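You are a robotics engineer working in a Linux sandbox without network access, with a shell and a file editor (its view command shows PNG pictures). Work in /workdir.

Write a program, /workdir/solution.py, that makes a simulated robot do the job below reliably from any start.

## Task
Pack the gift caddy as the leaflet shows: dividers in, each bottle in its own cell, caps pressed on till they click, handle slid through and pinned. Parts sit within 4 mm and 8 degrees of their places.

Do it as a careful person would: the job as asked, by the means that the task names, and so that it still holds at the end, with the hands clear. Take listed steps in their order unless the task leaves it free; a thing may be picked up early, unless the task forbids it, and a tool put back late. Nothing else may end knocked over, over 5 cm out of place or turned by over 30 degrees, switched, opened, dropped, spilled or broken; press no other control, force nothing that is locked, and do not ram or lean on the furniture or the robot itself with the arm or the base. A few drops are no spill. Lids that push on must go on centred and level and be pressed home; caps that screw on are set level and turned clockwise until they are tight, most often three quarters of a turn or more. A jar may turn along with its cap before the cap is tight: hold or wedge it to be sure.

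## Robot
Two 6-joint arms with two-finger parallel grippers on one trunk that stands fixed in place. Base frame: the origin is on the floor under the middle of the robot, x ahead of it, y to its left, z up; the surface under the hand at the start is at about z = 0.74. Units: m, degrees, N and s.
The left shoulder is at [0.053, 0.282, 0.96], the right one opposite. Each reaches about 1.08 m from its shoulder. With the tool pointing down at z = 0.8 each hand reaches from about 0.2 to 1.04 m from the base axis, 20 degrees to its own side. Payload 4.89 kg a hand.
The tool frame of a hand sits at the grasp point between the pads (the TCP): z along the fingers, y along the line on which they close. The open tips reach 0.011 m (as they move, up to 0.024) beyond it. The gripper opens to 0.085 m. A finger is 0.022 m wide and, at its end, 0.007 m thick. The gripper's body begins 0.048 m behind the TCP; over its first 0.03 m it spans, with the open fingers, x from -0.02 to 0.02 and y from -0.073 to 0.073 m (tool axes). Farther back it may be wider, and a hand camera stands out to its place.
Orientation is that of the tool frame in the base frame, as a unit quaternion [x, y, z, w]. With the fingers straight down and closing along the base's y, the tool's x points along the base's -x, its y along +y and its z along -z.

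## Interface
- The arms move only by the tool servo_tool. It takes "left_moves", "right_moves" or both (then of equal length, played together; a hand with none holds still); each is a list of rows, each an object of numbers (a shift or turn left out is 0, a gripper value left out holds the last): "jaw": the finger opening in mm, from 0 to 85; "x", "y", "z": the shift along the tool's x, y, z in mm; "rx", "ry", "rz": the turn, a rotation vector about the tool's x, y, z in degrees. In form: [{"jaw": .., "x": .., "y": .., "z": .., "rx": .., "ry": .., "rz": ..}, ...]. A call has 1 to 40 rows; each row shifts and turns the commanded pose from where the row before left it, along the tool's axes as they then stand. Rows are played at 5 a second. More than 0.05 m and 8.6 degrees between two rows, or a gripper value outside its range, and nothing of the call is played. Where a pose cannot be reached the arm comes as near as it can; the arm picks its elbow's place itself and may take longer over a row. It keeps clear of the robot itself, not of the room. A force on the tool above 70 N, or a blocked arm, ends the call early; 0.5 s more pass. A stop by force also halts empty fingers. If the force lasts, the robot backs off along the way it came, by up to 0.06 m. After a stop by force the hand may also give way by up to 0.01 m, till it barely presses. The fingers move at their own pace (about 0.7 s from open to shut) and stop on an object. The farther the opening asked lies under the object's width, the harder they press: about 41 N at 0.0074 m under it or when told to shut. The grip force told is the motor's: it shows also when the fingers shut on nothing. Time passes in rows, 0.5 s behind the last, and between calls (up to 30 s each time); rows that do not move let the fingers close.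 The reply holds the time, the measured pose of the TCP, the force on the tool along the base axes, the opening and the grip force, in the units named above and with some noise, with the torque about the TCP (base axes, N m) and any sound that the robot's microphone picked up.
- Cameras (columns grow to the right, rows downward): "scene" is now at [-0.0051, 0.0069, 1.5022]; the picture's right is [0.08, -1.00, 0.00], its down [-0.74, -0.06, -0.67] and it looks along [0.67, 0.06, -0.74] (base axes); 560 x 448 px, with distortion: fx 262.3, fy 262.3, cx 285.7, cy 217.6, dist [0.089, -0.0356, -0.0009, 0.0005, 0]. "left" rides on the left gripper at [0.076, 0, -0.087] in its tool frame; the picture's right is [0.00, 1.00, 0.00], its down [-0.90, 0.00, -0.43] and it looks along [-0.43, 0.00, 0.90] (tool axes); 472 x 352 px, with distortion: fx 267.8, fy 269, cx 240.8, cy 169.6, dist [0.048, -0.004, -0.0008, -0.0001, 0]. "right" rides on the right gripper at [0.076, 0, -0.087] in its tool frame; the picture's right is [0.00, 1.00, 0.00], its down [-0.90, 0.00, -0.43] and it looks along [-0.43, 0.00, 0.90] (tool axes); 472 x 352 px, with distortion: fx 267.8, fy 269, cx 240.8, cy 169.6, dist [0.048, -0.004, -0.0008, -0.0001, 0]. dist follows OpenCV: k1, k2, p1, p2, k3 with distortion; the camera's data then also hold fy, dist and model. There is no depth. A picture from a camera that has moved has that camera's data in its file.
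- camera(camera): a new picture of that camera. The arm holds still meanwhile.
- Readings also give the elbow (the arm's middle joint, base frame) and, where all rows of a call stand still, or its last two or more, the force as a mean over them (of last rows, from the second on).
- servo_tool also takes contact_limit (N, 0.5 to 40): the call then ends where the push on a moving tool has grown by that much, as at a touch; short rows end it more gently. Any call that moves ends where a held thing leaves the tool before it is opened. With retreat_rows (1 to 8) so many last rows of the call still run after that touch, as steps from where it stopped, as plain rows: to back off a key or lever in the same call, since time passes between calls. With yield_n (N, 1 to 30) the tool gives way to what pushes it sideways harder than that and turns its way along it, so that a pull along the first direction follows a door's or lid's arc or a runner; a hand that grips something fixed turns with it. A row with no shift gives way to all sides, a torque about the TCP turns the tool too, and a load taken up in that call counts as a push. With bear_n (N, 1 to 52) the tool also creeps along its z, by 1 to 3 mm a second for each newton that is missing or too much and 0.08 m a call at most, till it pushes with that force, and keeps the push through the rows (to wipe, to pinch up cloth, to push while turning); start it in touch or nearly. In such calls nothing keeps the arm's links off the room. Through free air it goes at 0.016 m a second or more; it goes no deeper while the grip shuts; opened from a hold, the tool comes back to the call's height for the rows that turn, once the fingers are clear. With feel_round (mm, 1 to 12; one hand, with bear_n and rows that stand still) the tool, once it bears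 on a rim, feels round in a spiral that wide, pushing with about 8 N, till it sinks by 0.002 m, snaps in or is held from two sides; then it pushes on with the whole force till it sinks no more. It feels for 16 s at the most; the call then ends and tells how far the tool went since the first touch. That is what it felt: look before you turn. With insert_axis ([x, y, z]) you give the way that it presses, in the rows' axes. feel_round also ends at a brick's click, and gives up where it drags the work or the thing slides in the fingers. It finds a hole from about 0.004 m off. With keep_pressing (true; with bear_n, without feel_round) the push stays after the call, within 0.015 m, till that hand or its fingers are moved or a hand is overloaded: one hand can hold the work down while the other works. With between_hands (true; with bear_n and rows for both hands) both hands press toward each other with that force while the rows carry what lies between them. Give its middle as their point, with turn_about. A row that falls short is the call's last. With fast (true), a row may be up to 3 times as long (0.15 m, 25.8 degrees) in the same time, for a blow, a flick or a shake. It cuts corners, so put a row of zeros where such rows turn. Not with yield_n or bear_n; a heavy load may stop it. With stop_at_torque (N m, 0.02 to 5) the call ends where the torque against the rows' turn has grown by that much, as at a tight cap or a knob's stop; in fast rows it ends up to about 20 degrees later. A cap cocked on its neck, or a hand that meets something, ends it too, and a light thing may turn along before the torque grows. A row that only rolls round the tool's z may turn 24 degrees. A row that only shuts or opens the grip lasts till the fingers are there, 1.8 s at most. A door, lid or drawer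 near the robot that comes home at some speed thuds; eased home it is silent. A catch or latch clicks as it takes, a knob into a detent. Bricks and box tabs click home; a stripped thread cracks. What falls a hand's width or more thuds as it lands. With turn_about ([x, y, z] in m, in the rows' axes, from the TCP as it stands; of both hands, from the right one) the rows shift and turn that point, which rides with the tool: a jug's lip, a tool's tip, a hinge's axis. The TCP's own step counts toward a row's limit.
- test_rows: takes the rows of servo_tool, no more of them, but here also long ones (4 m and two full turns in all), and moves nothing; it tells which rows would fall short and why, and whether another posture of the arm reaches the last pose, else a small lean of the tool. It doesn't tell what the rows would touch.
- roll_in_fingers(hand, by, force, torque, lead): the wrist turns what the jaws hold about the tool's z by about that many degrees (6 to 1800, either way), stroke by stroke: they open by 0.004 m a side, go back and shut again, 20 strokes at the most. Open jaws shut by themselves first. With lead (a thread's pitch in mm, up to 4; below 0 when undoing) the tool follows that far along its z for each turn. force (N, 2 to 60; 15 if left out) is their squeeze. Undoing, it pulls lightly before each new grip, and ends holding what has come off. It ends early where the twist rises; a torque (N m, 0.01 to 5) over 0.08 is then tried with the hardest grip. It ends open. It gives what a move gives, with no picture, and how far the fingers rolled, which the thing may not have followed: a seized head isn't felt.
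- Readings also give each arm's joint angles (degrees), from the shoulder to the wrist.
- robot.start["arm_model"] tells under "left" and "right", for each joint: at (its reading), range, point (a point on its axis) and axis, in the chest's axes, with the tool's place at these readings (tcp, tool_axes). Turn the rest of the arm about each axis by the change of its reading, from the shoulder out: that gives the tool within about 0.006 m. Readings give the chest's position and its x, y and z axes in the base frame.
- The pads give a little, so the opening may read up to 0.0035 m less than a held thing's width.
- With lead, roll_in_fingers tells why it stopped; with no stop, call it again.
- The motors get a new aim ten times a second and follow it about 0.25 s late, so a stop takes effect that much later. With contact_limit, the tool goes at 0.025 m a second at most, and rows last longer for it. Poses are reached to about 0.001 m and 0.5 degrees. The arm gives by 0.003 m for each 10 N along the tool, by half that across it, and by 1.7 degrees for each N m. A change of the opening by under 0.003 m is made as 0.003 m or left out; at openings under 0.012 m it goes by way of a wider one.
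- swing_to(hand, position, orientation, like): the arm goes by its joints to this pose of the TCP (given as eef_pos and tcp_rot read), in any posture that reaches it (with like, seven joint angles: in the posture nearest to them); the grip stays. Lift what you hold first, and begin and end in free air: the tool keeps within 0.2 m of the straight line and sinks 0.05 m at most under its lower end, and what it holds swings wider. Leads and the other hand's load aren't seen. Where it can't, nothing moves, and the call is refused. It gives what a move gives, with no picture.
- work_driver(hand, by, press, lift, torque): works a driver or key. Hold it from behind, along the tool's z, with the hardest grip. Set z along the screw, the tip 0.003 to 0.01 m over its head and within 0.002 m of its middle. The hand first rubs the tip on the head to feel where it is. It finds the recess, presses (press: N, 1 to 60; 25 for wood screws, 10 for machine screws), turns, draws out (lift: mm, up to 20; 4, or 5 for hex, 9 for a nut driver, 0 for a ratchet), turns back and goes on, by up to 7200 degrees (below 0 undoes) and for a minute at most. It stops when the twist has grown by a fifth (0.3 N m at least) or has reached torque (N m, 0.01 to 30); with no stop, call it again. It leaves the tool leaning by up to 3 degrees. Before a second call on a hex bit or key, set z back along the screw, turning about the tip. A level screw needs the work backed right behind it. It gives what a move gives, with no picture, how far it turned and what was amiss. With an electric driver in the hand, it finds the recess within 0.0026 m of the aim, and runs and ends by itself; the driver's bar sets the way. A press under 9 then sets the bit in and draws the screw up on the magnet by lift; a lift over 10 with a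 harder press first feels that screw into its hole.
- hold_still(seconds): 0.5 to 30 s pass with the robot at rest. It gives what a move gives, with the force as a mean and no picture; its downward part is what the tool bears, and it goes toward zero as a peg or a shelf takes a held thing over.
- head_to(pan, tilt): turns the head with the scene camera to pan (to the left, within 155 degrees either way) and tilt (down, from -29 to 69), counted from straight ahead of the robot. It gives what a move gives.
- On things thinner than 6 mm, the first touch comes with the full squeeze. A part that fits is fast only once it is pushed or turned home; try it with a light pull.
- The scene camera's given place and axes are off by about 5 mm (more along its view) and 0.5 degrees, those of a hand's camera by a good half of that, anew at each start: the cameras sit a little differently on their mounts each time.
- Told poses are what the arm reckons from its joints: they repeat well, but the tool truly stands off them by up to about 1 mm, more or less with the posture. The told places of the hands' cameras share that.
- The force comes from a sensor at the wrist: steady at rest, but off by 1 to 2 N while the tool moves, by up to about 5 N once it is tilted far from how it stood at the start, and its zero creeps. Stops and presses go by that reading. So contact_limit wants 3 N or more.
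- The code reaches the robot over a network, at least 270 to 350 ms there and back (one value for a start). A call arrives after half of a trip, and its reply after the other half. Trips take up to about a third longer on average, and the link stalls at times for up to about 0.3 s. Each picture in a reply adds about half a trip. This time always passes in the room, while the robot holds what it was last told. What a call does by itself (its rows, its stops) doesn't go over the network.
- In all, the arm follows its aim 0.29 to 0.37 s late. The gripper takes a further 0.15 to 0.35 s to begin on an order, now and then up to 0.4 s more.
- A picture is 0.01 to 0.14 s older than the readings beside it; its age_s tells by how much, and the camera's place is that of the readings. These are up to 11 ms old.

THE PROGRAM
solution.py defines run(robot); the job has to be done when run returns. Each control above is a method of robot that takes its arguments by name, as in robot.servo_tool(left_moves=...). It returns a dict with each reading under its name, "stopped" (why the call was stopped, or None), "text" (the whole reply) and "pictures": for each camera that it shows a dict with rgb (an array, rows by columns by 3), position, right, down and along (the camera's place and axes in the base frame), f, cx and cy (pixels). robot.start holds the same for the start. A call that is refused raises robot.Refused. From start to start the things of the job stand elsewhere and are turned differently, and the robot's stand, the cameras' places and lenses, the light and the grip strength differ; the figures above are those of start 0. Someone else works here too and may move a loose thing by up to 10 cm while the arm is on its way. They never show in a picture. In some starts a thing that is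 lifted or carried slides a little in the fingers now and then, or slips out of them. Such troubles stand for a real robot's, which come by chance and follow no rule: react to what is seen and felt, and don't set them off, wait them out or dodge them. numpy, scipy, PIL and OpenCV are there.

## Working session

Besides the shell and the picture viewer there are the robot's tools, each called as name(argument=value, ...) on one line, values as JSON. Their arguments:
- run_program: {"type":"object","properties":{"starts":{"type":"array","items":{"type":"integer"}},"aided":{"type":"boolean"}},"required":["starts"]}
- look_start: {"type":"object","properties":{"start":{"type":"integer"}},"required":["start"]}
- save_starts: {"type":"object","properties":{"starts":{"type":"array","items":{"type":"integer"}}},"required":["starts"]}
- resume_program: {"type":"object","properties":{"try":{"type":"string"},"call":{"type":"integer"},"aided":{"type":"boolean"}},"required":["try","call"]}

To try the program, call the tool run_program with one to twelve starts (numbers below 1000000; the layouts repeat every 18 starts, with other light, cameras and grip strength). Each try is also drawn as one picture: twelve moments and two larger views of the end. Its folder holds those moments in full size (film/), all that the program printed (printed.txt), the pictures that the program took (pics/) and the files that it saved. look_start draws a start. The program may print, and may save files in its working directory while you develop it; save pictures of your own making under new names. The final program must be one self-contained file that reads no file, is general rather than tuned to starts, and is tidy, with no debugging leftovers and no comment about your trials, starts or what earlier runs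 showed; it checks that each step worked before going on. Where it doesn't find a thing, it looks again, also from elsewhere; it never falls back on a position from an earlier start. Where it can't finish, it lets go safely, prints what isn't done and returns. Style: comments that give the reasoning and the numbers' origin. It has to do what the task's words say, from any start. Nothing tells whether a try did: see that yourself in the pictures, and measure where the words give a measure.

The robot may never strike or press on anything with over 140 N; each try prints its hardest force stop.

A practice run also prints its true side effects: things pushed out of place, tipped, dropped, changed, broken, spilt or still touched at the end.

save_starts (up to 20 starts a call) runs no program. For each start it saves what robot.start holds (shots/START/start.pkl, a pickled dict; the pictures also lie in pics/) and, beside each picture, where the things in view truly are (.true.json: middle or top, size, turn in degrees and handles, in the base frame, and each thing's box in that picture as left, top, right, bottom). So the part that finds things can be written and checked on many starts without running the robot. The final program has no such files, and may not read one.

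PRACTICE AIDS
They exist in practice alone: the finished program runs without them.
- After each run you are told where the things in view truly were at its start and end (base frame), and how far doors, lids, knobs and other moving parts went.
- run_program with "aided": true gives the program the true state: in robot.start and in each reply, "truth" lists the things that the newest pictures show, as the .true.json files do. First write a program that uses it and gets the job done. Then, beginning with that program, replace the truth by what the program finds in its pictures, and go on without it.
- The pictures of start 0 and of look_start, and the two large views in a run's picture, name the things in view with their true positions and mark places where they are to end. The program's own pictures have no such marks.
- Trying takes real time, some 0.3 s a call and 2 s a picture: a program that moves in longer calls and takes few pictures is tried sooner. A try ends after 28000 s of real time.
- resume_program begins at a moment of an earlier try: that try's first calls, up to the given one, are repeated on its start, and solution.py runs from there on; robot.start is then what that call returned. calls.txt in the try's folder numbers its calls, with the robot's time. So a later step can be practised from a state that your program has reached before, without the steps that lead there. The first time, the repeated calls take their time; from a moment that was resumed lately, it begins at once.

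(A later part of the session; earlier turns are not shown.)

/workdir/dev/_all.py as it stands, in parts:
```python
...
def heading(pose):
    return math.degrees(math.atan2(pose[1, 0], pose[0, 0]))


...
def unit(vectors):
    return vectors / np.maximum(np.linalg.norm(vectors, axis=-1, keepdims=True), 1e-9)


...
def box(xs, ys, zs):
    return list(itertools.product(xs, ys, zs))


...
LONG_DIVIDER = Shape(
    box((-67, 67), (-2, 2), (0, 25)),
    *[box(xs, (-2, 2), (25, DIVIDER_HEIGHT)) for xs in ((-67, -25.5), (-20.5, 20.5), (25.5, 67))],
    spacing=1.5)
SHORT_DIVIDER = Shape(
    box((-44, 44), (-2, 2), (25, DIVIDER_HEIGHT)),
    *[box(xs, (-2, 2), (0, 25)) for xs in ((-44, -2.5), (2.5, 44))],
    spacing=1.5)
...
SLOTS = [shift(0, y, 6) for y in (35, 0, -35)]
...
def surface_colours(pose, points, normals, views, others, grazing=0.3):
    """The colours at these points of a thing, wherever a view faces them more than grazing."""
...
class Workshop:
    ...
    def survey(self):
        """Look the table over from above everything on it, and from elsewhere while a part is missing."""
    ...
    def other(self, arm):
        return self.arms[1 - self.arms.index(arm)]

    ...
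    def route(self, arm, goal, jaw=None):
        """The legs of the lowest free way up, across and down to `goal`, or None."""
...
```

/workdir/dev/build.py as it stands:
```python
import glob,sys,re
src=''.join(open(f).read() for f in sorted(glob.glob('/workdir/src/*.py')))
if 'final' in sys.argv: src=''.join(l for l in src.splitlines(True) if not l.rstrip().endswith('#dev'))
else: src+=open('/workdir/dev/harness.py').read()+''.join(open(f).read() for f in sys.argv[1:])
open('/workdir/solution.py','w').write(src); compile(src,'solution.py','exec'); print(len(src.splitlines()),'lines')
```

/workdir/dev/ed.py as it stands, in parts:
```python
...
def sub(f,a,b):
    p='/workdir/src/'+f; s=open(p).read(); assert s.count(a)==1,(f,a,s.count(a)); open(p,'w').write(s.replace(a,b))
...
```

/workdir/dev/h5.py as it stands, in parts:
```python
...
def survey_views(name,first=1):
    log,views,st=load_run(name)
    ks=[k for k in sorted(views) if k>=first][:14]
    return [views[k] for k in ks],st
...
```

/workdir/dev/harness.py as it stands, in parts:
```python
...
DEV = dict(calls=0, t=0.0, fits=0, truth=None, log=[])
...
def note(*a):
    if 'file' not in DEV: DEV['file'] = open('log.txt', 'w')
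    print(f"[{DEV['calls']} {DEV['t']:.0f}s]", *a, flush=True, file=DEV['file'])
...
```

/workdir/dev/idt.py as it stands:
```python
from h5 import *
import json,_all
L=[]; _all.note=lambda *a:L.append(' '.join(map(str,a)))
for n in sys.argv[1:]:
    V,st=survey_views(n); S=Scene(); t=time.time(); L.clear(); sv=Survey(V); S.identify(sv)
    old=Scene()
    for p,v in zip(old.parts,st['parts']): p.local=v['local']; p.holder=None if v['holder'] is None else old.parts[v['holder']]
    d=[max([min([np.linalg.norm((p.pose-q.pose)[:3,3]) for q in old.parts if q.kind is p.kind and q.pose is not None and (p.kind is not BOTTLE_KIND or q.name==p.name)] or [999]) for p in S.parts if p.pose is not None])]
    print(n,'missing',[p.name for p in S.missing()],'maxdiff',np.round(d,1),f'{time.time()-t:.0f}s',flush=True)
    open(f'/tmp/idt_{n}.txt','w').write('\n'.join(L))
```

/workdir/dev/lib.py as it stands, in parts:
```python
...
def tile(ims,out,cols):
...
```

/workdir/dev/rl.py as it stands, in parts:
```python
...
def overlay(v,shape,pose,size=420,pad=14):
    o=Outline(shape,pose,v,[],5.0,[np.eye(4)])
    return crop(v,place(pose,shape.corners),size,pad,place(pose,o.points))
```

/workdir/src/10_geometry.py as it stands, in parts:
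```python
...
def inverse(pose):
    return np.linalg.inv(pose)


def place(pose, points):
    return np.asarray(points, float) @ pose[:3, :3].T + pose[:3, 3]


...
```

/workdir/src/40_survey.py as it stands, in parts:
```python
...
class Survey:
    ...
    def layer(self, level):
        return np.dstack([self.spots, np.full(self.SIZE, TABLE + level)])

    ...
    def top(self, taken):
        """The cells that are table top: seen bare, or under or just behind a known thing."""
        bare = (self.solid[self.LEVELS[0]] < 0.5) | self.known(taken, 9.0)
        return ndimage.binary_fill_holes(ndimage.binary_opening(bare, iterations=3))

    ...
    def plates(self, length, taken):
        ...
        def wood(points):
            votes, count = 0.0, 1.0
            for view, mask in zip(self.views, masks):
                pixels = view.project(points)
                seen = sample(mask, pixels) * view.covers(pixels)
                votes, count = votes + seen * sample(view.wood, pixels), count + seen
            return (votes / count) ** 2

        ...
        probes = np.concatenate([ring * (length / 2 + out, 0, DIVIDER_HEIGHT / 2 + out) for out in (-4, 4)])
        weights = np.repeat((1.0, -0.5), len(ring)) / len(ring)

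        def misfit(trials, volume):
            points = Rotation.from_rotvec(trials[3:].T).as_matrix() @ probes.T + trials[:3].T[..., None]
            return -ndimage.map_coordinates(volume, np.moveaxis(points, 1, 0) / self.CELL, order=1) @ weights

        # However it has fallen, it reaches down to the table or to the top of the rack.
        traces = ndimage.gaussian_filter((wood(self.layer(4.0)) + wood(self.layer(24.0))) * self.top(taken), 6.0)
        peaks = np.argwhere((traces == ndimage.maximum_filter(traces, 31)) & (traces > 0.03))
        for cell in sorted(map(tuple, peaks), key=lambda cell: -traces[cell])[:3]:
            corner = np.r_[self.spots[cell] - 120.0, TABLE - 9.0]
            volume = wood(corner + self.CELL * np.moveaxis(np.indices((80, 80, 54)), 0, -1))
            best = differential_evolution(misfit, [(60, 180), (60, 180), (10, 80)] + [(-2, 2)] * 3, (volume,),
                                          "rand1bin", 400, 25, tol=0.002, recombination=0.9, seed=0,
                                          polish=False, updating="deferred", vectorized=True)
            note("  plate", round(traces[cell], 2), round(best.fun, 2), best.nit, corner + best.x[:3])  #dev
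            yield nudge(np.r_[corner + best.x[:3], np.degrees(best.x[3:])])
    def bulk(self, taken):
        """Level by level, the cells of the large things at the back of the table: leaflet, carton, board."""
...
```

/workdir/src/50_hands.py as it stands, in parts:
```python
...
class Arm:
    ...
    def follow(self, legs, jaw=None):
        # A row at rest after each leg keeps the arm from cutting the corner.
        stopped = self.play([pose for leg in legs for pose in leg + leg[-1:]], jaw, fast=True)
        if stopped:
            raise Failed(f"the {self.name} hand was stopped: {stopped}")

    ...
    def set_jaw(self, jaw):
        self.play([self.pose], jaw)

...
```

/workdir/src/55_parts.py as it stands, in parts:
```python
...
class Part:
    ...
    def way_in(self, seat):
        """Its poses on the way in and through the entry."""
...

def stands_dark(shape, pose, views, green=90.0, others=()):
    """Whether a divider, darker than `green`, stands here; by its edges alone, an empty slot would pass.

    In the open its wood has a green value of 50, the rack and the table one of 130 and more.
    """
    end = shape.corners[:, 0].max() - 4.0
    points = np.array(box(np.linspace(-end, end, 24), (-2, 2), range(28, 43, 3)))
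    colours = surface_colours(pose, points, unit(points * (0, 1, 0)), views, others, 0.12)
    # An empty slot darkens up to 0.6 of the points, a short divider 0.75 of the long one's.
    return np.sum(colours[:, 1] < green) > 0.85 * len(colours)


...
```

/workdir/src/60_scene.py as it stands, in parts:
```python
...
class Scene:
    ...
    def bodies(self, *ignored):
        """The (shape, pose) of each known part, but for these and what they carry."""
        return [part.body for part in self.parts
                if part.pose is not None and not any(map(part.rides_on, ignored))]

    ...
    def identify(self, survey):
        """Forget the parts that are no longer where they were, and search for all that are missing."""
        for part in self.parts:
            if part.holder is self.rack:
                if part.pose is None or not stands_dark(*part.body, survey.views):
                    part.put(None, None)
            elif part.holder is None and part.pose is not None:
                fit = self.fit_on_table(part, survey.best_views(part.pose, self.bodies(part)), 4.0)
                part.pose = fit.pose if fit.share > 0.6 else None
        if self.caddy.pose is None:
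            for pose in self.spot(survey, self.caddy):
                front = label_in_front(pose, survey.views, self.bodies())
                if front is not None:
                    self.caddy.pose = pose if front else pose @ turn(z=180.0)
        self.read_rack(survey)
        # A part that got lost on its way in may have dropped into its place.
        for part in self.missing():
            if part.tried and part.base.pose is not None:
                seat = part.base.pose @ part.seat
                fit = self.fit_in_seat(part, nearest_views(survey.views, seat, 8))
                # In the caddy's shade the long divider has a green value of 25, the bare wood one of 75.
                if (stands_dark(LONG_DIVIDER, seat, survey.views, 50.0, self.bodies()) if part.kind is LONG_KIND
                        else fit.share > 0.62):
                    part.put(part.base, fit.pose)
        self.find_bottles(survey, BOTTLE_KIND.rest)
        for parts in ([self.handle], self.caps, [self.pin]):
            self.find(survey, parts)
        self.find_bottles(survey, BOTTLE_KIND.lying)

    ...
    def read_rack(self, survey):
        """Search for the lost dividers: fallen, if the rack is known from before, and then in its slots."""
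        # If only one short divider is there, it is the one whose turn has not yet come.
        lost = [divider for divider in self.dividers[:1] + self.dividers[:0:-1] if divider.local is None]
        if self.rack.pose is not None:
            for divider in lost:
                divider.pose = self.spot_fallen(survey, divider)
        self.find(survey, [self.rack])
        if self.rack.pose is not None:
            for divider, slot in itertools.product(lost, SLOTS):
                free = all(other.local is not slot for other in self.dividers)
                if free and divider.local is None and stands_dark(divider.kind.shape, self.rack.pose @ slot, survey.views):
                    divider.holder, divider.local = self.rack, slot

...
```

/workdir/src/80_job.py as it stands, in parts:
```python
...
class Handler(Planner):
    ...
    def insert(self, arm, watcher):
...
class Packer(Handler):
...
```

```bash
cd /workdir && grep -h -A2 "plate" runs/028_start88/log.txt | head -12 | cut -c1-150; grep -h "plate" runs/029_start88/log.txt | awk '{print $5}' | sort -n | head -5; grep -B1 -E "long divider 0\.(6[5-9]|[7-9])" runs/029_start88/log.txt | grep -A1 plate | cut -c1-150; cat dev/h15.py; cd dev; cat h5.py | head -40; timeout 500 python3 h15.py 027_start84 4 120 4 2>&1 | tail
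```

```text
[99 184s]   plate 0.87 -0.63 291 [720.4 403.4 776.4]
[99 184s]     fit17 long divider 0.90/1376 moved [ 0.1  0.7  1.9  7.6  1.5 -1.6] spread [0.1 0.2 0.2 0.3 0.2 0.2]
[99 184s]     fit18 long divider 0.75/997 moved [ 1.4  6.  -1.4  7.1 -1.6  1.8] spread [0.1 0.3 0.3 0.7 0.2 0.2]
--
[124 220s]   plate 0.86 -0.63 232 [720.9 403.3 775. ]
[124 220s]     fit37 long divider 0.84/1415 moved [-1.4 -0.7  1.5  4.   3.9 -1.9] spread [0.1 0.3 0.3 0.6 0.2 0.2]
[124 220s]     fit38 long divider 0.72/1129 moved [ 2.7  4.3 -1.2  3.  -4.8  2.4] spread [0.1 0.3 0.3 0.6 0.3 0.2]
--
[149 256s]   plate 0.86 -0.63 267 [720.8 403.  774.5]
[149 256s]     fit56 long divider 0.82/1403 moved [-0.   0.9  1.7  4.7  1.2 -1.4] spread [0.1 0.3 0.3 0.7 0.2 0.2]
[149 256s]     fit57 long divider 0.68/1069 moved [ 1.9  3.2 -2.2  2.6 -3.   1.9] spread [0.1 0.3 0.3 0.6 0.3 0.2]
--
-0.4
-0.39
-0.37
-0.35
-0.35
"""h15.py RUN STEP FIRSTCALL dividerIdx : fallen-divider search on one survey"""
from rl import *
import _all
def go(run,step,first,idx,out=None,loaded=None):
    log,views,_=loaded or load_run(run)
    st=pickle.load(open(glob.glob(f'/workdir/runs/{run}/state{step:02d}*')[0],'rb')); S=Scene()
    for p,v in zip(S.parts,st['parts']): vars(p).update(v); p.holder=None if v['holder'] is None else S.parts[v['holder']]
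    vs=[views[k] for k in sorted(views) if k>=first][:14]; sv=Survey(vs); d=S.parts[idx]; was=d.pose; d.put(None,None)
    _all.note=lambda *a:print(*a); _all.show=lambda part,fit:print('    fit',round(fit.share,2),fit.count,six(inverse(part.pose)@fit.pose))
    t=time.time(); pose=S.spot_fallen(sv,d)
    print(run,first,d.name,'->',None if pose is None else (place(pose,(0,0,25)),pose[2,:3],six(inverse(was)@pose)),f'{time.time()-t:.1f}s')
    if pose is not None and out is not None: out+=[overlay(v,d.kind.shape,pose,290) for v in sv.best_views(pose@shift(z=25),[],4)]
if __name__=='__main__':
    ims=[]; L=load_run(sys.argv[1])
    for first in sys.argv[3].split(','): go(sys.argv[1],int(sys.argv[2]),int(first),int(sys.argv[4]),ims,L)
    if ims: tile(ims,'/workdir/pics/a.png',4)
from rl import *
def survey_views(name,first=1):
    log,views,st=load_run(name)
    ks=[k for k in sorted(views) if k>=first][:14]
    return [views[k] for k in ks],st
if __name__=='__main__':
  for n in (1,2,3,4,5,6,8,9,10,12,13,14):
    V,st=survey_views(f'011_start{n}'); S=Scene()
    for p,v in zip(S.parts,st['parts']): p.local=v['local']; p.holder=None if v['holder'] is None else S.parts[v['holder']]
    out=[]
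    for p in (S.dividers[0],S.caps[0],S.caps[3],S.pin,S.handle):
        O=[q.body for q in S.parts if q is not p]; c=p.kind.shape.corners; pts=place(p.pose,(c+c.mean(0))/2)
        col=np.concatenate([sample(v.colour,v.project(pts[v.sees(pts,O)])) for v in V if v.sees(pts,O).any()])
        out.append(str(np.median(col,0).astype(int)))
    rack=S.rack.pose; vs=sorted(V,key=lambda v:np.linalg.norm(v.eye-rack[:3,3]))[:6]; sh=[]
    for shape in (LONG_DIVIDER,SHORT_DIVIDER):
        sh.append([round(float(Fit(shape,rack@shift(0,y,6),vs,(1,1.5,0,0,0,1),[(RACK,rack)]).share),2) for y in (35,0,-35)])
    print(n,*out,sh,flush=True)
  plate 0.14 -0.33 400 [516.63 265.25 789.5 ]
    fit 0.75 963 [-4.35 -0.45  1.22  0.05  0.34  0.15]
    fit 0.69 922 [-4.08  0.5  -1.25 -0.02 -0.35 -0.14]
027_start84 120 short divider -> (array([515.85, 264.25, 785.28]), array([ 1., -0., -0.]), array([-161.34,  -41.72,   39.39,  -46.45,  -81.29,  -46.06])) 1.6s
```

```bash
cd /workdir && grep -n -B12 "survey: missing \[\]" runs/029_start88/log.txt | cut -c1-160 | head -40; grep -A25 "survey: missing \[\]" runs/029_start88/log.txt | cut -c1-160 | head -30
```

```text
336-[354 631s]     fit274 cap 0.90/642 moved [-0.  0.  0.  0.  0.  0.] spread [0.1 0.1 0.  0.  0.  0. ]
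337-[354 631s]     fit275 handle 0.97/1731 moved [ 0.2 -0.2  0.   0.   0.  -0. ] spread [0.1 0.1 0.  0.  0.  0.1]
338-[354 631s]     fit276 pin 0.80/958 moved [-0.1 -0.1  0.   0.   0.  -0.1] spread [0.1 0.1 0.  0.  0.  0.2]
339-[354 631s]   plate 0.19 -0.35 400 [1080.8  166.6  763.7]
340-[354 631s]     fit277 long divider 0.56/1304 moved [ 1.5  5.9 -0.2  5.5 -2.9  2.3] spread [0.6 0.1 0.2 0.3 0.3 0.1]
341-[354 631s]     fit278 long divider 0.53/1199 moved [-0.2 -1.6  0.2 -3.1  2.1 -1.7] spread [0.5 0.1 0.3 0.4 0.3 0.1]
342-[354 631s]   plate 0.18 -0.31 400 [1099.3    7.1  764.8]
343-[354 631s]     fit279 long divider 0.56/1336 moved [ 2.  -3.3  1.6 -1.4  0.2  3.6] spread [0.3 0.1 0.6 0.4 0.6 0.1]
344-[354 631s]     fit280 long divider 0.52/1383 moved [-0.5  3.9  1.2  6.8  3.4 -2.6] spread [0.2 0.2 0.6 0.4 0.5 0.2]
345-[354 631s]   plate 0.06 -0.26 316 [ 980.8 -539.7  810.9]
346-[354 631s]     fit281 long divider 0.63/364 moved [-0.2  0.4  0.9  6.1  0.4 -0.4] spread [3.  0.5 0.8 1.3 0.9 0.5]
347-[354 631s]     fit282 long divider 0.73/423 moved [ 0.3  4.3 -1.   4.3 -0.9 -0.1] spread [3.  0.4 0.8 1.6 0.9 0.5]
348:[354 631s] survey: missing []
[354 631s] survey: missing []
[354 631s]   travel right [ 916.  -603.3  910.4] room 21 h 320 False [0. 0.]
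[354 631s]   travel right [ 916.  -603.3  910.4] room 21 h 320 False [0. 0.]
[356 649s]     fit283 long divider 0.13/56 moved [ 5.9 -0.1  2.2 -3.5 -6.3  2.9] spread [0.4 2.7 0.9 4.  1.3 3. ]
[356 649s] TROUBLE the long divider is not where it was
[359 649s] Traceback (most recent call last):
  File "solution.py", line 2308, in run
    try: _run(Spy(robot))
         ~~~~^^^^^^^^^^^^
  File "solution.py", line 2326, in _run
    checkpoint(packer); packer.persist(step)
                        ~~~~~~~~~~~~~~^^^^^^
  File "solution.py", line 2229, in persist
    raise Failed(f"a step failed {self.ATTEMPTS} times")
<run_path>.Failed: a step failed 6 times
```

```bash
cd /workdir && python3 - <<'E'
import sys; sys.path.insert(0,'dev')
from ed import *
sub('40_survey.py','''        traces = ndimage.gaussian_filter((wood(self.layer(4.0)) + wood(self.layer(24.0))) * self.top(taken), 6.0)
''','''        # The shelves beyond the table's edge and the leaflet's print are of its colour too.
        ground = ndimage.binary_erosion(self.top(taken), iterations=5) & ~next(self.bulk(taken))
        traces = ndimage.gaussian_filter((wood(self.layer(4.0)) + wood(self.layer(24.0))) * ground, 6.0)
''')
E
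cat > dev/x_drop.py <<'E'

_steps = Packer.steps
Packer.steps = lambda self: _steps(self)[:5] + [self.clear_hands]
_fetch = Packer.fetch
def fetch(self, part):
    _fetch(self, part)
    rng = np.random.default_rng(int(abs(self.robot.start['right_eef_pos'][1]) * 1e4) + int(abs(self.robot.start['left_eef_pos'][0]) * 1e4) + SALT)
    k, u = rng.choice([0, 0, 1, 2]), rng.uniform(0.1, 0.8)
    if part is self.scene.dividers[k] and not DEV.get('dropped'):
        DEV['dropped'] = True
        arm = part.holder
        poses = [p for leg in self.route(arm, part.way_in(part.seat)[0] @ inverse(arm.hold)) for p in leg]
        poses = poses[:max(int(u * len(poses)), 1)]
        arm.follow([poses])
        note('DROP', part.name, round(u, 2), place(part.pose, (0, 0, 25)))
        print('DROP', part.name, round(u, 2), place(part.pose, (0, 0, 25)))
        arm.set_jaw(14.0)
        arm.set_jaw(0.0)
Packer.fetch = fetch
SALT = 0
E
cd dev; timeout 250 python3 h15.py 027_start84 4 120 4 2>&1 | tail -4;  timeout 250 python3 h15.py 027_start88 2 78 2 2>&1 | tail -4; cd ..; python3 dev/mock.py 027_start80 027_start85 027_start91
```

```text
  plate 0.14 -0.33 400 [516.63 265.25 789.5 ]
    fit 0.75 963 [-4.35 -0.45  1.22  0.05  0.34  0.15]
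    fit 0.69 922 [-4.08  0.5  -1.25 -0.02 -0.35 -0.14]
027_start84 120 short divider -> (array([515.85, 264.25, 785.28]), array([ 1., -0., -0.]), array([-161.34,  -41.72,   39.39,  -46.45,  -81.29,  -46.06])) 1.6s
  plate 0.87 -0.63 349 [720.99 402.9  775.42]
    fit 0.83 1443 [-0.2  -0.18  2.54  3.37  1.62 -1.79]
    fit 0.67 1101 [ 1.8   3.08 -2.68  2.73 -2.47  1.83]
027_start88 78 long divider -> (array([718.14, 402.54, 776.35]), array([-0.01,  0.67,  0.75]), array([  -4.43,   -0.48,   11.72,    1.16,  -64.15, -167.95])) 1.6s
027_start80 ok | caddy [607. 238.] -98 -> [625. 150.] -30 moved ['caddy', 'pin'] blind [] cpu 56 (13) sim 685
027_start85 ok | caddy [797. 221.] -48 -> [610. 150.] -120 moved ['white', 'pin', 'caddy'] blind [] cpu 56 (14) sim 705
027_start91 FAIL step 7: Failed('the green bottle is not to be seen') |   end [ 0.  -0.  -2.5  0.  -0.  -0. ] [0 0 0] | caddy [878. -46.] 168 -> [580. 180.] -90 moved ['blue', 'caddy'] blind [] cpu 6 (3) sim 220
```

```bash
cd /workdir/dev && timeout 560 python3 idt.py 027_start80 027_start81 027_start82 027_start83 027_start84 027_start85 027_start86 027_start87 027_start88 027_start89 027_start90 027_start91; cd ..; python3 dev/build.py dev/x_drop.py
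```

```text
027_start80 missing ['long divider'] maxdiff [0.8] 24s
027_start81 missing [] maxdiff [0.3] 24s
027_start82 missing [] maxdiff [0.3] 23s
027_start83 missing [] maxdiff [0.2] 25s
027_start84 missing [] maxdiff [0.6] 25s
027_start85 missing [] maxdiff [0.6] 25s
027_start86 missing [] maxdiff [0.3] 25s
027_start87 missing [] maxdiff [0.5] 24s
027_start88 missing [] maxdiff [0.5] 26s
027_start89 missing [] maxdiff [0.5] 25s
027_start90 missing [] maxdiff [0.4] 24s
027_start91 missing [] maxdiff [999] 20s
2337 lines
```

```bash
cd /workdir && grep -h "survey: missing" runs/027_start80/log.txt; grep -c "missing \['" runs/027_*/log.txt runs/022_*/log.txt | grep -v ":0"; cd dev; cat > h16.py <<'E'
from h5 import *
import _all
V,st=survey_views(sys.argv[1]); rack=st['parts'][1]['local']; print(rack[:3,3],heading(rack))
for slot in SLOTS:
  for shape in (LONG_DIVIDER,SHORT_DIVIDER):
    end = shape.corners[:, 0].max() - 4.0
    points = np.array(box(np.linspace(-end, end, 24), (-2, 2), range(28, 43, 3)))
    out=[]
    for v in V:
        c = surface_colours(rack@slot, points, unit(points * (0, 1, 0)), [v], (), 0.12)
        if len(c): out.append((len(c),int(np.median(c[:,1])),round(float(np.mean(c[:,1]<90)),2)))
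    print(slot[1,3],end,round(sum(a*c for a,b,c in out)/sum(a for a,b,c in out),2),out)
E
python3 h16.py 027_start80
```

```text
[22 26s] survey: missing ['long divider']
[44 84s] survey: missing ['long divider']
[66 117s] survey: missing []
runs/027_start80/log.txt:2
runs/027_start84/log.txt:15
runs/027_start88/log.txt:15
runs/027_start91/log.txt:18
[563.49 464.55 740.  ] 67.06565356891412
35.0 63.0 0.7 [(120, 35, 0.71), (120, 24, 0.71), (120, 26, 0.67)]
35.0 40.0 1.0 [(120, 32, 1.0), (120, 21, 1.0), (120, 24, 1.0)]
0.0 63.0 0.6 [(120, 28, 0.73), (30, 133, 0.33), (1, 114, 0.0), (120, 28, 0.67), (27, 147, 0.07)]
0.0 40.0 0.98 [(120, 26, 1.0), (14, 18, 1.0), (120, 26, 1.0), (8, 92, 0.38)]
-35.0 63.0 0.79 [(120, 44, 1.0), (62, 35, 1.0), (63, 35, 0.98), (120, 47, 1.0), (97, 112, 0.0)]
-35.0 40.0 0.75 [(120, 42, 1.0), (64, 36, 1.0), (64, 36, 0.98), (120, 47, 1.0), (118, 109, 0.0)]
```

```bash
cd /workdir/dev && cat > h17.py <<'E'
from h5 import *
import _all
V,st=survey_views(sys.argv[1]); rack=st['parts'][1]['local']; ims=[]
slot=SLOTS[2]; shape=LONG_DIVIDER
end = shape.corners[:, 0].max() - 4.0
points = np.array(box(np.linspace(-end, end, 24), (-2, 2), range(28, 43, 3)))
for v in V:
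    c = surface_colours(rack@slot, points, unit(points * (0, 1, 0)), [v], (), 0.12)
    if len(c): print(len(c),np.median(c,0),unit(v.eye-(rack@slot)[:3,3])@rack[:3,:3]); ims.append(overlay(v,shape,rack@slot,240))
tile(ims,'/workdir/pics/a.png',5)
E
python3 h17.py 027_start80
```

```text
120 [69.56 44.03 23.46] [-0.38 -0.17  0.91]
62 [57.72 35.3  18.63] [-0.17 -0.38  0.91]
63 [60.02 35.91 17.9 ] [-0.07 -0.54  0.84]
120 [72.42 47.34 28.16] [-0.06 -0.27  0.96]
97 [155.51 112.62  55.16] [-0.81 -0.33  0.49]
```

View /workdir/pics/a.png

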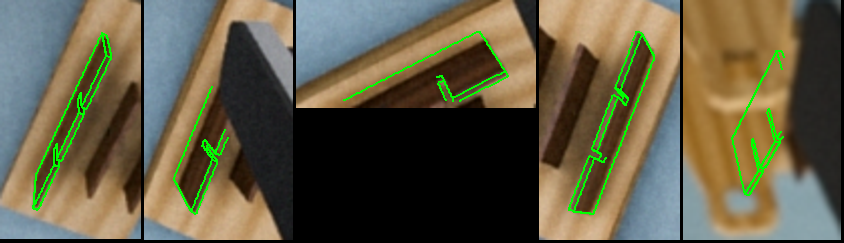

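```bash
cd /workdir && python3 - <<'E'
import sys; sys.path.insert(0,'dev')
from ed import *
sub('55_parts.py','def stands_dark(shape, pose, views, green=90.0, others=()):','def stands_dark(shape, pose, views, others, green=90.0):')
sub('60_scene.py','not stands_dark(*part.body, survey.views):','not stands_dark(*part.body, survey.views, self.bodies(self.rack)):')
sub('60_scene.py','stands_dark(LONG_DIVIDER, seat, survey.views, 50.0, self.bodies())','stands_dark(LONG_DIVIDER, seat, survey.views, self.bodies(), 50.0)')
sub('60_scene.py','''                free = all(other.local is not slot for other in self.dividers)
                if free and divider.local is None and stands_dark(divider.kind.shape, self.rack.pose @ slot, survey.views):
''','''                free = divider.local is None and all(other.local is not slot for other in self.dividers)
                if free and stands_dark(divider.kind.shape, self.rack.pose @ slot, survey.views,
                                        self.bodies(self.rack)):
''')
E
cd dev; python3 idt.py 027_start80; cd ..; python3 dev/build.py dev/x_drop.py
```

```text
027_start80 missing [] maxdiff [0.8] 25s
2338 lines
```

run_program(starts=[80,81,82,83,84,86,87,89])

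```text
start 80: the program ran to its end; ended at 471 s after 248 calls; force stops 0; side effects: none; picture: runs/030_start80/film.png
truly, at the start (base frame, m): gift caddy middle [0.606, 0.238, 0.825], turned -99.0 degrees; long divider middle [0.595, 0.45, 0.771], turned -113.0 degrees; short divider middle [0.563, 0.464, 0.771], turned -113.0 degrees; short divider middle [0.53, 0.477, 0.771], turned -113.0 degrees; purple soy miniature middle [0.712, -0.046, 0.802], turned -3.0 degrees; red chilli oil miniature middle [0.697, -0.175, 0.802], turned -115.0 degrees; yellow sesame oil miniature middle [0.787, -0.28, 0.802], turned 118.0 degrees; blue vinegar miniature middle [0.612, -0.013, 0.802], turned 43.0 degrees; green pepper oil miniature middle [0.802, 0.061, 0.802], turned 138.0 degrees; white rice wine miniature middle [0.787, 0.198, 0.802], turned -14.0 degrees; caddy handle middle [0.766, 0.425, 0.748], turned 117.0 degrees; handle pin middle [0.477, 0.169, 0.749], turned -66.0 degrees; gift cap middle [0.555, -0.251, 0.75], turned -118.0 degrees; gift cap middle [0.545, 0.079, 0.75], turned -77.0 degrees; gift cap middle [0.46, 0.061, 0.75], turned 138.0 degrees; gift cap middle [0.761, -0.181, 0.75], turned 39.0 degrees
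truly, at the end (base frame, m): gift caddy middle [0.624, 0.15, 0.825], turned -29.0 degrees; long divider middle [0.624, 0.15, 0.773], turned 151.0 degrees; short divider middle [0.604, 0.162, 0.773], turned -119.0 degrees; short divider middle [0.637, 0.382, 0.742], turned -105.0 degrees; purple soy miniature middle [0.712, -0.046, 0.802], turned -3.0 degrees; red chilli oil miniature middle [0.697, -0.175, 0.802], turned -115.0 degrees; yellow sesame oil miniature middle [0.787, -0.28, 0.802], turned 118.0 degrees; blue vinegar miniature middle [0.612, -0.013, 0.802], turned 43.0 degrees; green pepper oil miniature middle [0.802, 0.061, 0.802], turned 138.0 degrees; white rice wine miniature middle [0.787, 0.198, 0.802], turned -14.0 degrees; caddy handle middle [0.766, 0.425, 0.748], turned 117.0 degrees; handle pin middle [0.477, 0.169, 0.749], turned -66.0 degrees; gift cap middle [0.555, -0.251, 0.75], turned -118.0 degrees; gift cap middle [0.545, 0.079, 0.75], turned -77.0 degrees; gift cap middle [0.46, 0.061, 0.75], turned 138.0 degrees; gift cap middle [0.598, 0.051, 0.75], turned 135.0 degrees
DROP short divider 0.74 [612.8 228.5 946.4]
Setback: the short divider slipped out of the fingers.
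Setback: no hand can take the short divider where it is.
Setback: no hand can take the short divider where it is.
Setback: no hand can take the short divider where it is.
Setback: no hand can take the short divider where it is.
Setback: no hand can take the short divider where it is.
Giving up, as a step failed 6 times.
Not packed: short divider, blue bottle, green bottle, white bottle, purple bottle, red bottle, yellow bottle, cap, cap, cap, cap, cap, cap, handle, pin.

start 81: the program ran to its end; ended at 321 s after 151 calls; force stops 0; side effects: none; picture: runs/030_start81/film.png
truly, at the start (base frame, m): gift caddy middle [0.807, 0.12, 0.825], turned 76.0 degrees; long divider middle [0.593, 0.459, 0.771], turned -98.0 degrees; short divider middle [0.558, 0.464, 0.771], turned -98.0 degrees; short divider middle [0.523, 0.469, 0.771], turned -98.0 degrees; purple soy miniature middle [0.724, 0.298, 0.802], turned -3.0 degrees; red chilli oil miniature middle [0.768, -0.118, 0.802], turned 170.0 degrees; yellow sesame oil miniature middle [0.539, 0.022, 0.802], turned -159.0 degrees; blue vinegar miniature middle [0.948, -0.058, 0.802], turned 66.0 degrees; green pepper oil miniature middle [0.61, 0.184, 0.802], turned 75.0 degrees; white rice wine miniature middle [0.655, -0.205, 0.802], turned -136.0 degrees; caddy handle middle [0.786, 0.432, 0.748], turned 85.0 degrees; handle pin middle [0.681, 0.4, 0.749], turned 108.0 degrees; gift cap middle [0.573, -0.179, 0.75], turned 112.0 degrees; gift cap middle [0.692, -0.069, 0.75], turned -24.0 degrees; gift cap middle [0.596, 0.3, 0.75], turned 57.0 degrees; gift cap middle [0.543, 0.279, 0.75], turned -81.0 degrees
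truly, at the end (base frame, m): gift caddy middle [0.715, 0.029, 0.825], turned -14.0 degrees; long divider middle [0.715, 0.028, 0.773], turned 166.0 degrees; short divider middle [0.693, 0.035, 0.773], turned -105.0 degrees; short divider middle [0.737, 0.023, 0.773], turned 75.0 degrees; purple soy miniature middle [0.724, 0.298, 0.802], turned -3.0 degrees; red chilli oil miniature middle [0.768, -0.118, 0.802], turned 170.0 degrees; yellow sesame oil miniature middle [0.539, 0.022, 0.802], turned -159.0 degrees; blue vinegar miniature middle [0.948, -0.058, 0.802], turned 66.0 degrees; green pepper oil miniature middle [0.61, 0.184, 0.802], turned 75.0 degrees; white rice wine miniature middle [0.655, -0.205, 0.802], turned -136.0 degrees; caddy handle middle [0.786, 0.432, 0.748], turned 85.0 degrees; handle pin middle [0.681, 0.4, 0.749], turned 108.0 degrees; gift cap middle [0.573, -0.179, 0.75], turned 112.0 degrees; gift cap middle [0.692, -0.069, 0.75], turned -24.0 degrees; gift cap middle [0.596, 0.3, 0.75], turned 57.0 degrees; gift cap middle [0.543, 0.279, 0.75], turned -81.0 degrees
DROP short divider 0.29 [542.3 418.6 946.9]
Setback: the short divider slipped out of the fingers.
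Not packed: blue bottle, green bottle, white bottle, purple bottle, red bottle, yellow bottle, cap, cap, cap, cap, cap, cap, handle, pin.

start 82: the program ran to its end; ended at 404 s after 178 calls; force stops 0; side effects: none; picture: runs/030_start82/film.png
truly, at the start (base frame, m): gift caddy middle [0.763, 0.053, 0.825], turned -100.0 degrees; long divider middle [0.699, 0.347, 0.771], turned -83.0 degrees; short divider middle [0.664, 0.343, 0.771], turned -83.0 degrees; short divider middle [0.629, 0.339, 0.771], turned -83.0 degrees; purple soy miniature middle [0.957, 0.071, 0.802], turned -34.0 degrees; red chilli oil miniature middle [0.721, -0.083, 0.802], turned 2.0 degrees; yellow sesame oil miniature middle [0.657, -0.194, 0.802], turned 174.0 degrees; blue vinegar miniature middle [0.571, -0.345, 0.802], turned -109.0 degrees; green pepper oil miniature middle [0.779, -0.198, 0.802], turned -176.0 degrees; white rice wine miniature middle [0.616, -0.027, 0.802], turned -157.0 degrees; caddy handle middle [0.896, 0.239, 0.748], turned -153.0 degrees; handle pin middle [0.554, 0.365, 0.749], turned -32.0 degrees; gift cap middle [0.795, -0.115, 0.75], turned 31.0 degrees; gift cap middle [0.937, -0.171, 0.75], turned 7.0 degrees; gift cap middle [0.574, -0.134, 0.75], turned 5.0 degrees; gift cap middle [0.598, 0.092, 0.75], turned 60.0 degrees
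truly, at the end (base frame, m): gift caddy middle [0.702, 0.06, 0.825], turned -91.0 degrees; long divider middle [0.702, 0.06, 0.773], turned 89.0 degrees; short divider middle [0.702, 0.037, 0.773], turned -1.0 degrees; short divider middle [0.702, 0.083, 0.773], turned 179.0 degrees; purple soy miniature middle [0.957, 0.071, 0.802], turned -34.0 degrees; red chilli oil miniature middle [0.721, -0.083, 0.802], turned 2.0 degrees; yellow sesame oil miniature middle [0.657, -0.194, 0.802], turned 174.0 degrees; blue vinegar miniature middle [0.571, -0.345, 0.802], turned -109.0 degrees; green pepper oil miniature middle [0.779, -0.198, 0.802], turned -176.0 degrees; white rice wine miniature middle [0.58, -0.045, 0.802], turned 158.0 degrees; caddy handle middle [0.896, 0.239, 0.748], turned -153.0 degrees; handle pin middle [0.554, 0.365, 0.749], turned -32.0 degrees; gift cap middle [0.795, -0.115, 0.75], turned 31.0 degrees; gift cap middle [0.937, -0.171, 0.75], turned 7.0 degrees; gift cap middle [0.574, -0.134, 0.75], turned 5.0 degrees; gift cap middle [0.598, 0.092, 0.75], turned 60.0 degrees
DROP short divider 0.64 [668.6 196.6 989.1]
Setback: the short divider slipped out of the fingers.
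Not packed: blue bottle, green bottle, white bottle, purple bottle, red bottle, yellow bottle, cap, cap, cap, cap, cap, cap, handle, pin.

start 83: the program ran to its end; ended at 339 s after 151 calls; force stops 0; side effects: none; picture: runs/030_start83/film.png
truly, at the start (base frame, m): gift caddy middle [0.83, 0.193, 0.825], turned -91.0 degrees; long divider middle [0.668, 0.309, 0.771], turned -124.0 degrees; short divider middle [0.639, 0.328, 0.771], turned -124.0 degrees; short divider middle [0.61, 0.348, 0.771], turned -124.0 degrees; purple soy miniature middle [0.641, -0.064, 0.802], turned 164.0 degrees; red chilli oil miniature middle [0.722, -0.219, 0.802], turned 135.0 degrees; yellow sesame oil miniature middle [0.71, 0.169, 0.802], turned 22.0 degrees; blue vinegar miniature middle [0.911, -0.174, 0.802], turned -172.0 degrees; green pepper oil miniature middle [0.638, 0.113, 0.802], turned 170.0 degrees; white rice wine miniature middle [0.712, -0.142, 0.802], turned 174.0 degrees; caddy handle middle [0.852, 0.471, 0.748], turned 84.0 degrees; handle pin middle [0.697, 0.012, 0.749], turned -58.0 degrees; gift cap middle [0.534, -0.074, 0.75], turned 3.0 degrees; gift cap middle [0.505, 0.087, 0.75], turned -68.0 degrees; gift cap middle [0.828, -0.211, 0.75], turned -51.0 degrees; gift cap middle [0.636, -0.208, 0.75], turned 52.0 degrees
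truly, at the end (base frame, m): gift caddy middle [0.55, -0.21, 0.825], turned -89.0 degrees; long divider middle [0.55, -0.21, 0.773], turned -90.0 degrees; short divider middle [0.55, -0.186, 0.773], turned -179.0 degrees; short divider middle [0.55, -0.233, 0.773], turned 0.0 degrees; purple soy miniature middle [0.641, -0.064, 0.802], turned 164.0 degrees; red chilli oil miniature middle [0.722, -0.219, 0.802], turned 135.0 degrees; yellow sesame oil miniature middle [0.71, 0.169, 0.802], turned 22.0 degrees; blue vinegar miniature middle [0.911, -0.174, 0.802], turned -172.0 degrees; green pepper oil miniature middle [0.638, 0.113, 0.802], turned 170.0 degrees; white rice wine miniature middle [0.712, -0.142, 0.802], turned 174.0 degrees; caddy handle middle [0.852, 0.471, 0.748], turned 84.0 degrees; handle pin middle [0.697, 0.012, 0.749], turned -58.0 degrees; gift cap middle [0.534, -0.074, 0.75], turned 3.0 degrees; gift cap middle [0.505, 0.087, 0.75], turned -68.0 degrees; gift cap middle [0.828, -0.211, 0.75], turned -51.0 degrees; gift cap middle [0.636, -0.208, 0.75], turned 52.0 degrees
DROP short divider 0.44 [606.6 173.7 988.4]
Setback: the short divider slipped out of the fingers.
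Not packed: blue bottle, green bottle, white bottle, purple bottle, red bottle, yellow bottle, cap, cap, cap, cap, cap, cap, handle, pin.

start 84: the program ran to its end; ended at 290 s after 133 calls; force stops 0; side effects: none; picture: runs/030_start84/film.png
truly, at the start (base frame, m): gift caddy middle [0.658, 0.219, 0.825], turned 140.0 degrees; long divider middle [0.566, 0.438, 0.771], turned -90.0 degrees; short divider middle [0.531, 0.438, 0.771], turned -90.0 degrees; short divider middle [0.496, 0.438, 0.771], turned -90.0 degrees; purple soy miniature middle [0.636, -0.104, 0.802], turned -139.0 degrees; red chilli oil miniature middle [0.667, 0.073, 0.802], turned -42.0 degrees; yellow sesame oil miniature middle [0.561, -0.012, 0.802], turned -55.0 degrees; blue vinegar miniature middle [0.734, -0.008, 0.802], turned 84.0 degrees; green pepper oil miniature middle [0.745, -0.112, 0.802], turned 83.0 degrees; white rice wine miniature middle [0.556, -0.195, 0.802], turned 94.0 degrees; caddy handle middle [0.691, 0.481, 0.748], turned 128.0 degrees; handle pin middle [0.444, 0.071, 0.749], turned -146.0 degrees; gift cap middle [0.658, -0.21, 0.75], turned 120.0 degrees; gift cap middle [0.84, 0.15, 0.75], turned -26.0 degrees; gift cap middle [0.541, -0.145, 0.75], turned -6.0 degrees; gift cap middle [0.504, 0.186, 0.75], turned -59.0 degrees
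truly, at the end (base frame, m): gift caddy middle [0.598, 0.15, 0.825], turned -121.0 degrees; long divider middle [0.598, 0.15, 0.773], turned 59.0 degrees; short divider middle [0.61, 0.17, 0.773], turned 149.0 degrees; short divider middle [0.586, 0.13, 0.773], turned 149.0 degrees; purple soy miniature middle [0.636, -0.104, 0.802], turned -139.0 degrees; red chilli oil miniature middle [0.667, 0.073, 0.802], turned -42.0 degrees; yellow sesame oil miniature middle [0.561, -0.012, 0.802], turned -55.0 degrees; blue vinegar miniature middle [0.734, -0.008, 0.802], turned 84.0 degrees; green pepper oil miniature middle [0.745, -0.112, 0.802], turned 83.0 degrees; white rice wine miniature middle [0.556, -0.195, 0.802], turned 94.0 degrees; caddy handle middle [0.691, 0.481, 0.748], turned 128.0 degrees; handle pin middle [0.444, 0.071, 0.749], turned -146.0 degrees; gift cap middle [0.658, -0.21, 0.75], turned 120.0 degrees; gift cap middle [0.84, 0.15, 0.75], turned -26.0 degrees; gift cap middle [0.541, -0.145, 0.75], turned -6.0 degrees; gift cap middle [0.504, 0.186, 0.75], turned -59.0 degrees
DROP long divider 0.41 [565.9 436.7 995.3]
Setback: the long divider slipped out of the fingers.
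Not packed: blue bottle, green bottle, white bottle, purple bottle, red bottle, yellow bottle, cap, cap, cap, cap, cap, cap, handle, pin.

start 86: the program ran to its end; ended at 342 s after 151 calls; force stops 0; side effects: none; picture: runs/030_start86/film.png
truly, at the start (base frame, m): gift caddy middle [0.621, 0.186, 0.825], turned 176.0 degrees; long divider middle [0.628, 0.394, 0.771], turned -93.0 degrees; short divider middle [0.593, 0.395, 0.771], turned -93.0 degrees; short divider middle [0.558, 0.397, 0.771], turned -93.0 degrees; purple soy miniature middle [0.762, 0.088, 0.802], turned 159.0 degrees; red chilli oil miniature middle [0.781, -0.256, 0.802], turned 61.0 degrees; yellow sesame oil miniature middle [0.603, -0.043, 0.802], turned 145.0 degrees; blue vinegar miniature middle [0.837, 0.004, 0.802], turned -8.0 degrees; green pepper oil miniature middle [0.529, 0.025, 0.802], turned 21.0 degrees; white rice wine miniature middle [0.739, -0.332, 0.802], turned 39.0 degrees; caddy handle middle [0.765, 0.488, 0.748], turned 77.0 degrees; handle pin middle [0.757, 0.181, 0.749], turned 137.0 degrees; gift cap middle [0.7, 0.085, 0.75], turned 33.0 degrees; gift cap middle [0.822, -0.052, 0.75], turned -116.0 degrees; gift cap middle [0.642, -0.146, 0.75], turned 84.0 degrees; gift cap middle [0.685, -0.242, 0.75], turned -33.0 degrees
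truly, at the end (base frame, m): gift caddy middle [0.612, 0.149, 0.825], turned -119.0 degrees; long divider middle [0.612, 0.15, 0.773], turned 61.0 degrees; short divider middle [0.601, 0.129, 0.773], turned -29.0 degrees; short divider middle [0.623, 0.17, 0.773], turned 151.0 degrees; purple soy miniature middle [0.762, 0.088, 0.802], turned 159.0 degrees; red chilli oil miniature middle [0.781, -0.256, 0.802], turned 61.0 degrees; yellow sesame oil miniature middle [0.603, -0.043, 0.802], turned 145.0 degrees; blue vinegar miniature middle [0.837, 0.004, 0.802], turned -8.0 degrees; green pepper oil miniature middle [0.529, 0.025, 0.802], turned 21.0 degrees; white rice wine miniature middle [0.739, -0.332, 0.802], turned 39.0 degrees; caddy handle middle [0.765, 0.488, 0.748], turned 77.0 degrees; handle pin middle [0.757, 0.181, 0.749], turned 137.0 degrees; gift cap middle [0.7, 0.085, 0.75], turned 33.0 degrees; gift cap middle [0.822, -0.052, 0.75], turned -116.0 degrees; gift cap middle [0.642, -0.146, 0.75], turned 84.0 degrees; gift cap middle [0.685, -0.242, 0.75], turned -33.0 degrees
DROP short divider 0.52 [563.7 373.4 995.4]
Setback: the short divider slipped out of the fingers.
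Not packed: blue bottle, green bottle, white bottle, purple bottle, red bottle, yellow bottle, cap, cap, cap, cap, cap, cap, handle, pin.

start 87: the program ran to its end; ended at 506 s after 267 calls; force stops 0; side effects: none; picture: runs/030_start87/film.png
truly, at the start (base frame, m): gift caddy middle [0.659, 0.079, 0.825], turned -95.0 degrees; long divider middle [0.554, 0.325, 0.771], turned -106.0 degrees; short divider middle [0.52, 0.334, 0.771], turned -106.0 degrees; short divider middle [0.487, 0.344, 0.771], turned -106.0 degrees; purple soy miniature middle [0.554, 0.07, 0.802], turned 23.0 degrees; red chilli oil miniature middle [0.622, -0.152, 0.802], turned -169.0 degrees; yellow sesame oil miniature middle [0.508, -0.318, 0.802], turned 153.0 degrees; blue vinegar miniature middle [0.588, -0.085, 0.802], turned 16.0 degrees; green pepper oil miniature middle [0.797, 0.092, 0.802], turned 52.0 degrees; white rice wine miniature middle [0.845, -0.317, 0.802], turned -4.0 degrees; caddy handle middle [0.721, 0.229, 0.748], turned -1.0 degrees; handle pin middle [0.655, 0.325, 0.749], turned -93.0 degrees; gift cap middle [0.468, 0.127, 0.75], turned 128.0 degrees; gift cap middle [0.749, -0.183, 0.75], turned 37.0 degrees; gift cap middle [0.634, -0.323, 0.75], turned 169.0 degrees; gift cap middle [0.467, -0.233, 0.75], turned 70.0 degrees
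truly, at the end (base frame, m): gift caddy middle [0.642, 0.092, 0.825], turned -91.0 degrees; long divider middle [0.642, 0.091, 0.773], turned -91.0 degrees; short divider middle [0.642, 0.114, 0.773], turned -1.0 degrees; short divider middle [0.659, 0.072, 0.8], turned 129.0 degrees; purple soy miniature middle [0.49, 0.015, 0.802], turned -82.0 degrees; red chilli oil miniature middle [0.622, -0.152, 0.802], turned -169.0 degrees; yellow sesame oil miniature middle [0.508, -0.318, 0.802], turned 153.0 degrees; blue vinegar miniature middle [0.588, -0.085, 0.802], turned 16.0 degrees; green pepper oil miniature middle [0.797, 0.092, 0.802], turned 52.0 degrees; white rice wine miniature middle [0.845, -0.317, 0.802], turned -4.0 degrees; caddy handle middle [0.721, 0.229, 0.748], turned -1.0 degrees; handle pin middle [0.655, 0.325, 0.749], turned -93.0 degrees; gift cap middle [0.468, 0.127, 0.75], turned 128.0 degrees; gift cap middle [0.749, -0.183, 0.75], turned 37.0 degrees; gift cap middle [0.634, -0.323, 0.75], turned 169.0 degrees; gift cap middle [0.467, -0.233, 0.75], turned 70.0 degrees
DROP short divider 0.79 [614.6 124.2 996.5]
Setback: the short divider slipped out of the fingers.
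Setback: the short divider is not where it was.
Setback: the short divider is not where it was.
Setback: the short divider is not where it was.
Setback: the short divider is not where it was.
Setback: the short divider is not where it was.
Giving up, as a step failed 6 times.
Not packed: short divider, blue bottle, green bottle, white bottle, purple bottle, red bottle, yellow bottle, cap, cap, cap, cap, cap, cap, handle, pin.

start 89: the program ran to its end; ended at 346 s after 161 calls; force stops 0; side effects: none; picture: runs/030_start89/film.png
truly, at the start (base frame, m): gift caddy middle [0.607, 0.221, 0.825], turned -60.0 degrees; long divider middle [0.685, 0.46, 0.771], turned -90.0 degrees; short divider middle [0.65, 0.46, 0.771], turned -90.0 degrees; short divider middle [0.615, 0.46, 0.771], turned -90.0 degrees; purple soy miniature middle [0.819, 0.117, 0.802], turned -80.0 degrees; red chilli oil miniature middle [0.83, -0.194, 0.802], turned 129.0 degrees; yellow sesame oil miniature middle [0.735, 0.034, 0.802], turned -121.0 degrees; blue vinegar miniature middle [0.818, -0.305, 0.802], turned -153.0 degrees; green pepper oil miniature middle [0.669, 0.005, 0.802], turned -178.0 degrees; white rice wine miniature middle [0.846, -0.075, 0.802], turned 133.0 degrees; caddy handle middle [0.919, 0.285, 0.748], turned -127.0 degrees; handle pin middle [0.565, 0.443, 0.749], turned 161.0 degrees; gift cap middle [0.835, 0.062, 0.75], turned -10.0 degrees; gift cap middle [0.596, -0.026, 0.75], turned -151.0 degrees; gift cap middle [0.623, -0.238, 0.75], turned -28.0 degrees; gift cap middle [0.649, 0.068, 0.75], turned -33.0 degrees
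truly, at the end (base frame, m): gift caddy middle [0.61, 0.22, 0.825], turned -60.0 degrees; long divider middle [0.609, 0.221, 0.773], turned -60.0 degrees; short divider middle [0.598, 0.241, 0.773], turned 30.0 degrees; short divider middle [0.621, 0.2, 0.773], turned -150.0 degrees; purple soy miniature middle [0.819, 0.117, 0.802], turned -80.0 degrees; red chilli oil miniature middle [0.83, -0.194, 0.802], turned 129.0 degrees; yellow sesame oil miniature middle [0.735, 0.034, 0.802], turned -121.0 degrees; blue vinegar miniature middle [0.818, -0.305, 0.802], turned -153.0 degrees; green pepper oil miniature middle [0.669, 0.005, 0.802], turned -178.0 degrees; white rice wine miniature middle [0.846, -0.075, 0.802], turned 133.0 degrees; caddy handle middle [0.919, 0.285, 0.748], turned -127.0 degrees; handle pin middle [0.565, 0.443, 0.749], turned 161.0 degrees; gift cap middle [0.835, 0.062, 0.75], turned -10.0 degrees; gift cap middle [0.596, -0.026, 0.75], turned -151.0 degrees; gift cap middle [0.623, -0.238, 0.75], turned -28.0 degrees; gift cap middle [0.649, 0.068, 0.75], turned -33.0 degrees
DROP short divider 0.52 [615.3 432.1 996.1]
Setback: the short divider slipped out of the fingers.
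Not packed: blue bottle, green bottle, white bottle, purple bottle, red bottle, yellow bottle, cap, cap, cap, cap, cap, cap, handle, pin.
```

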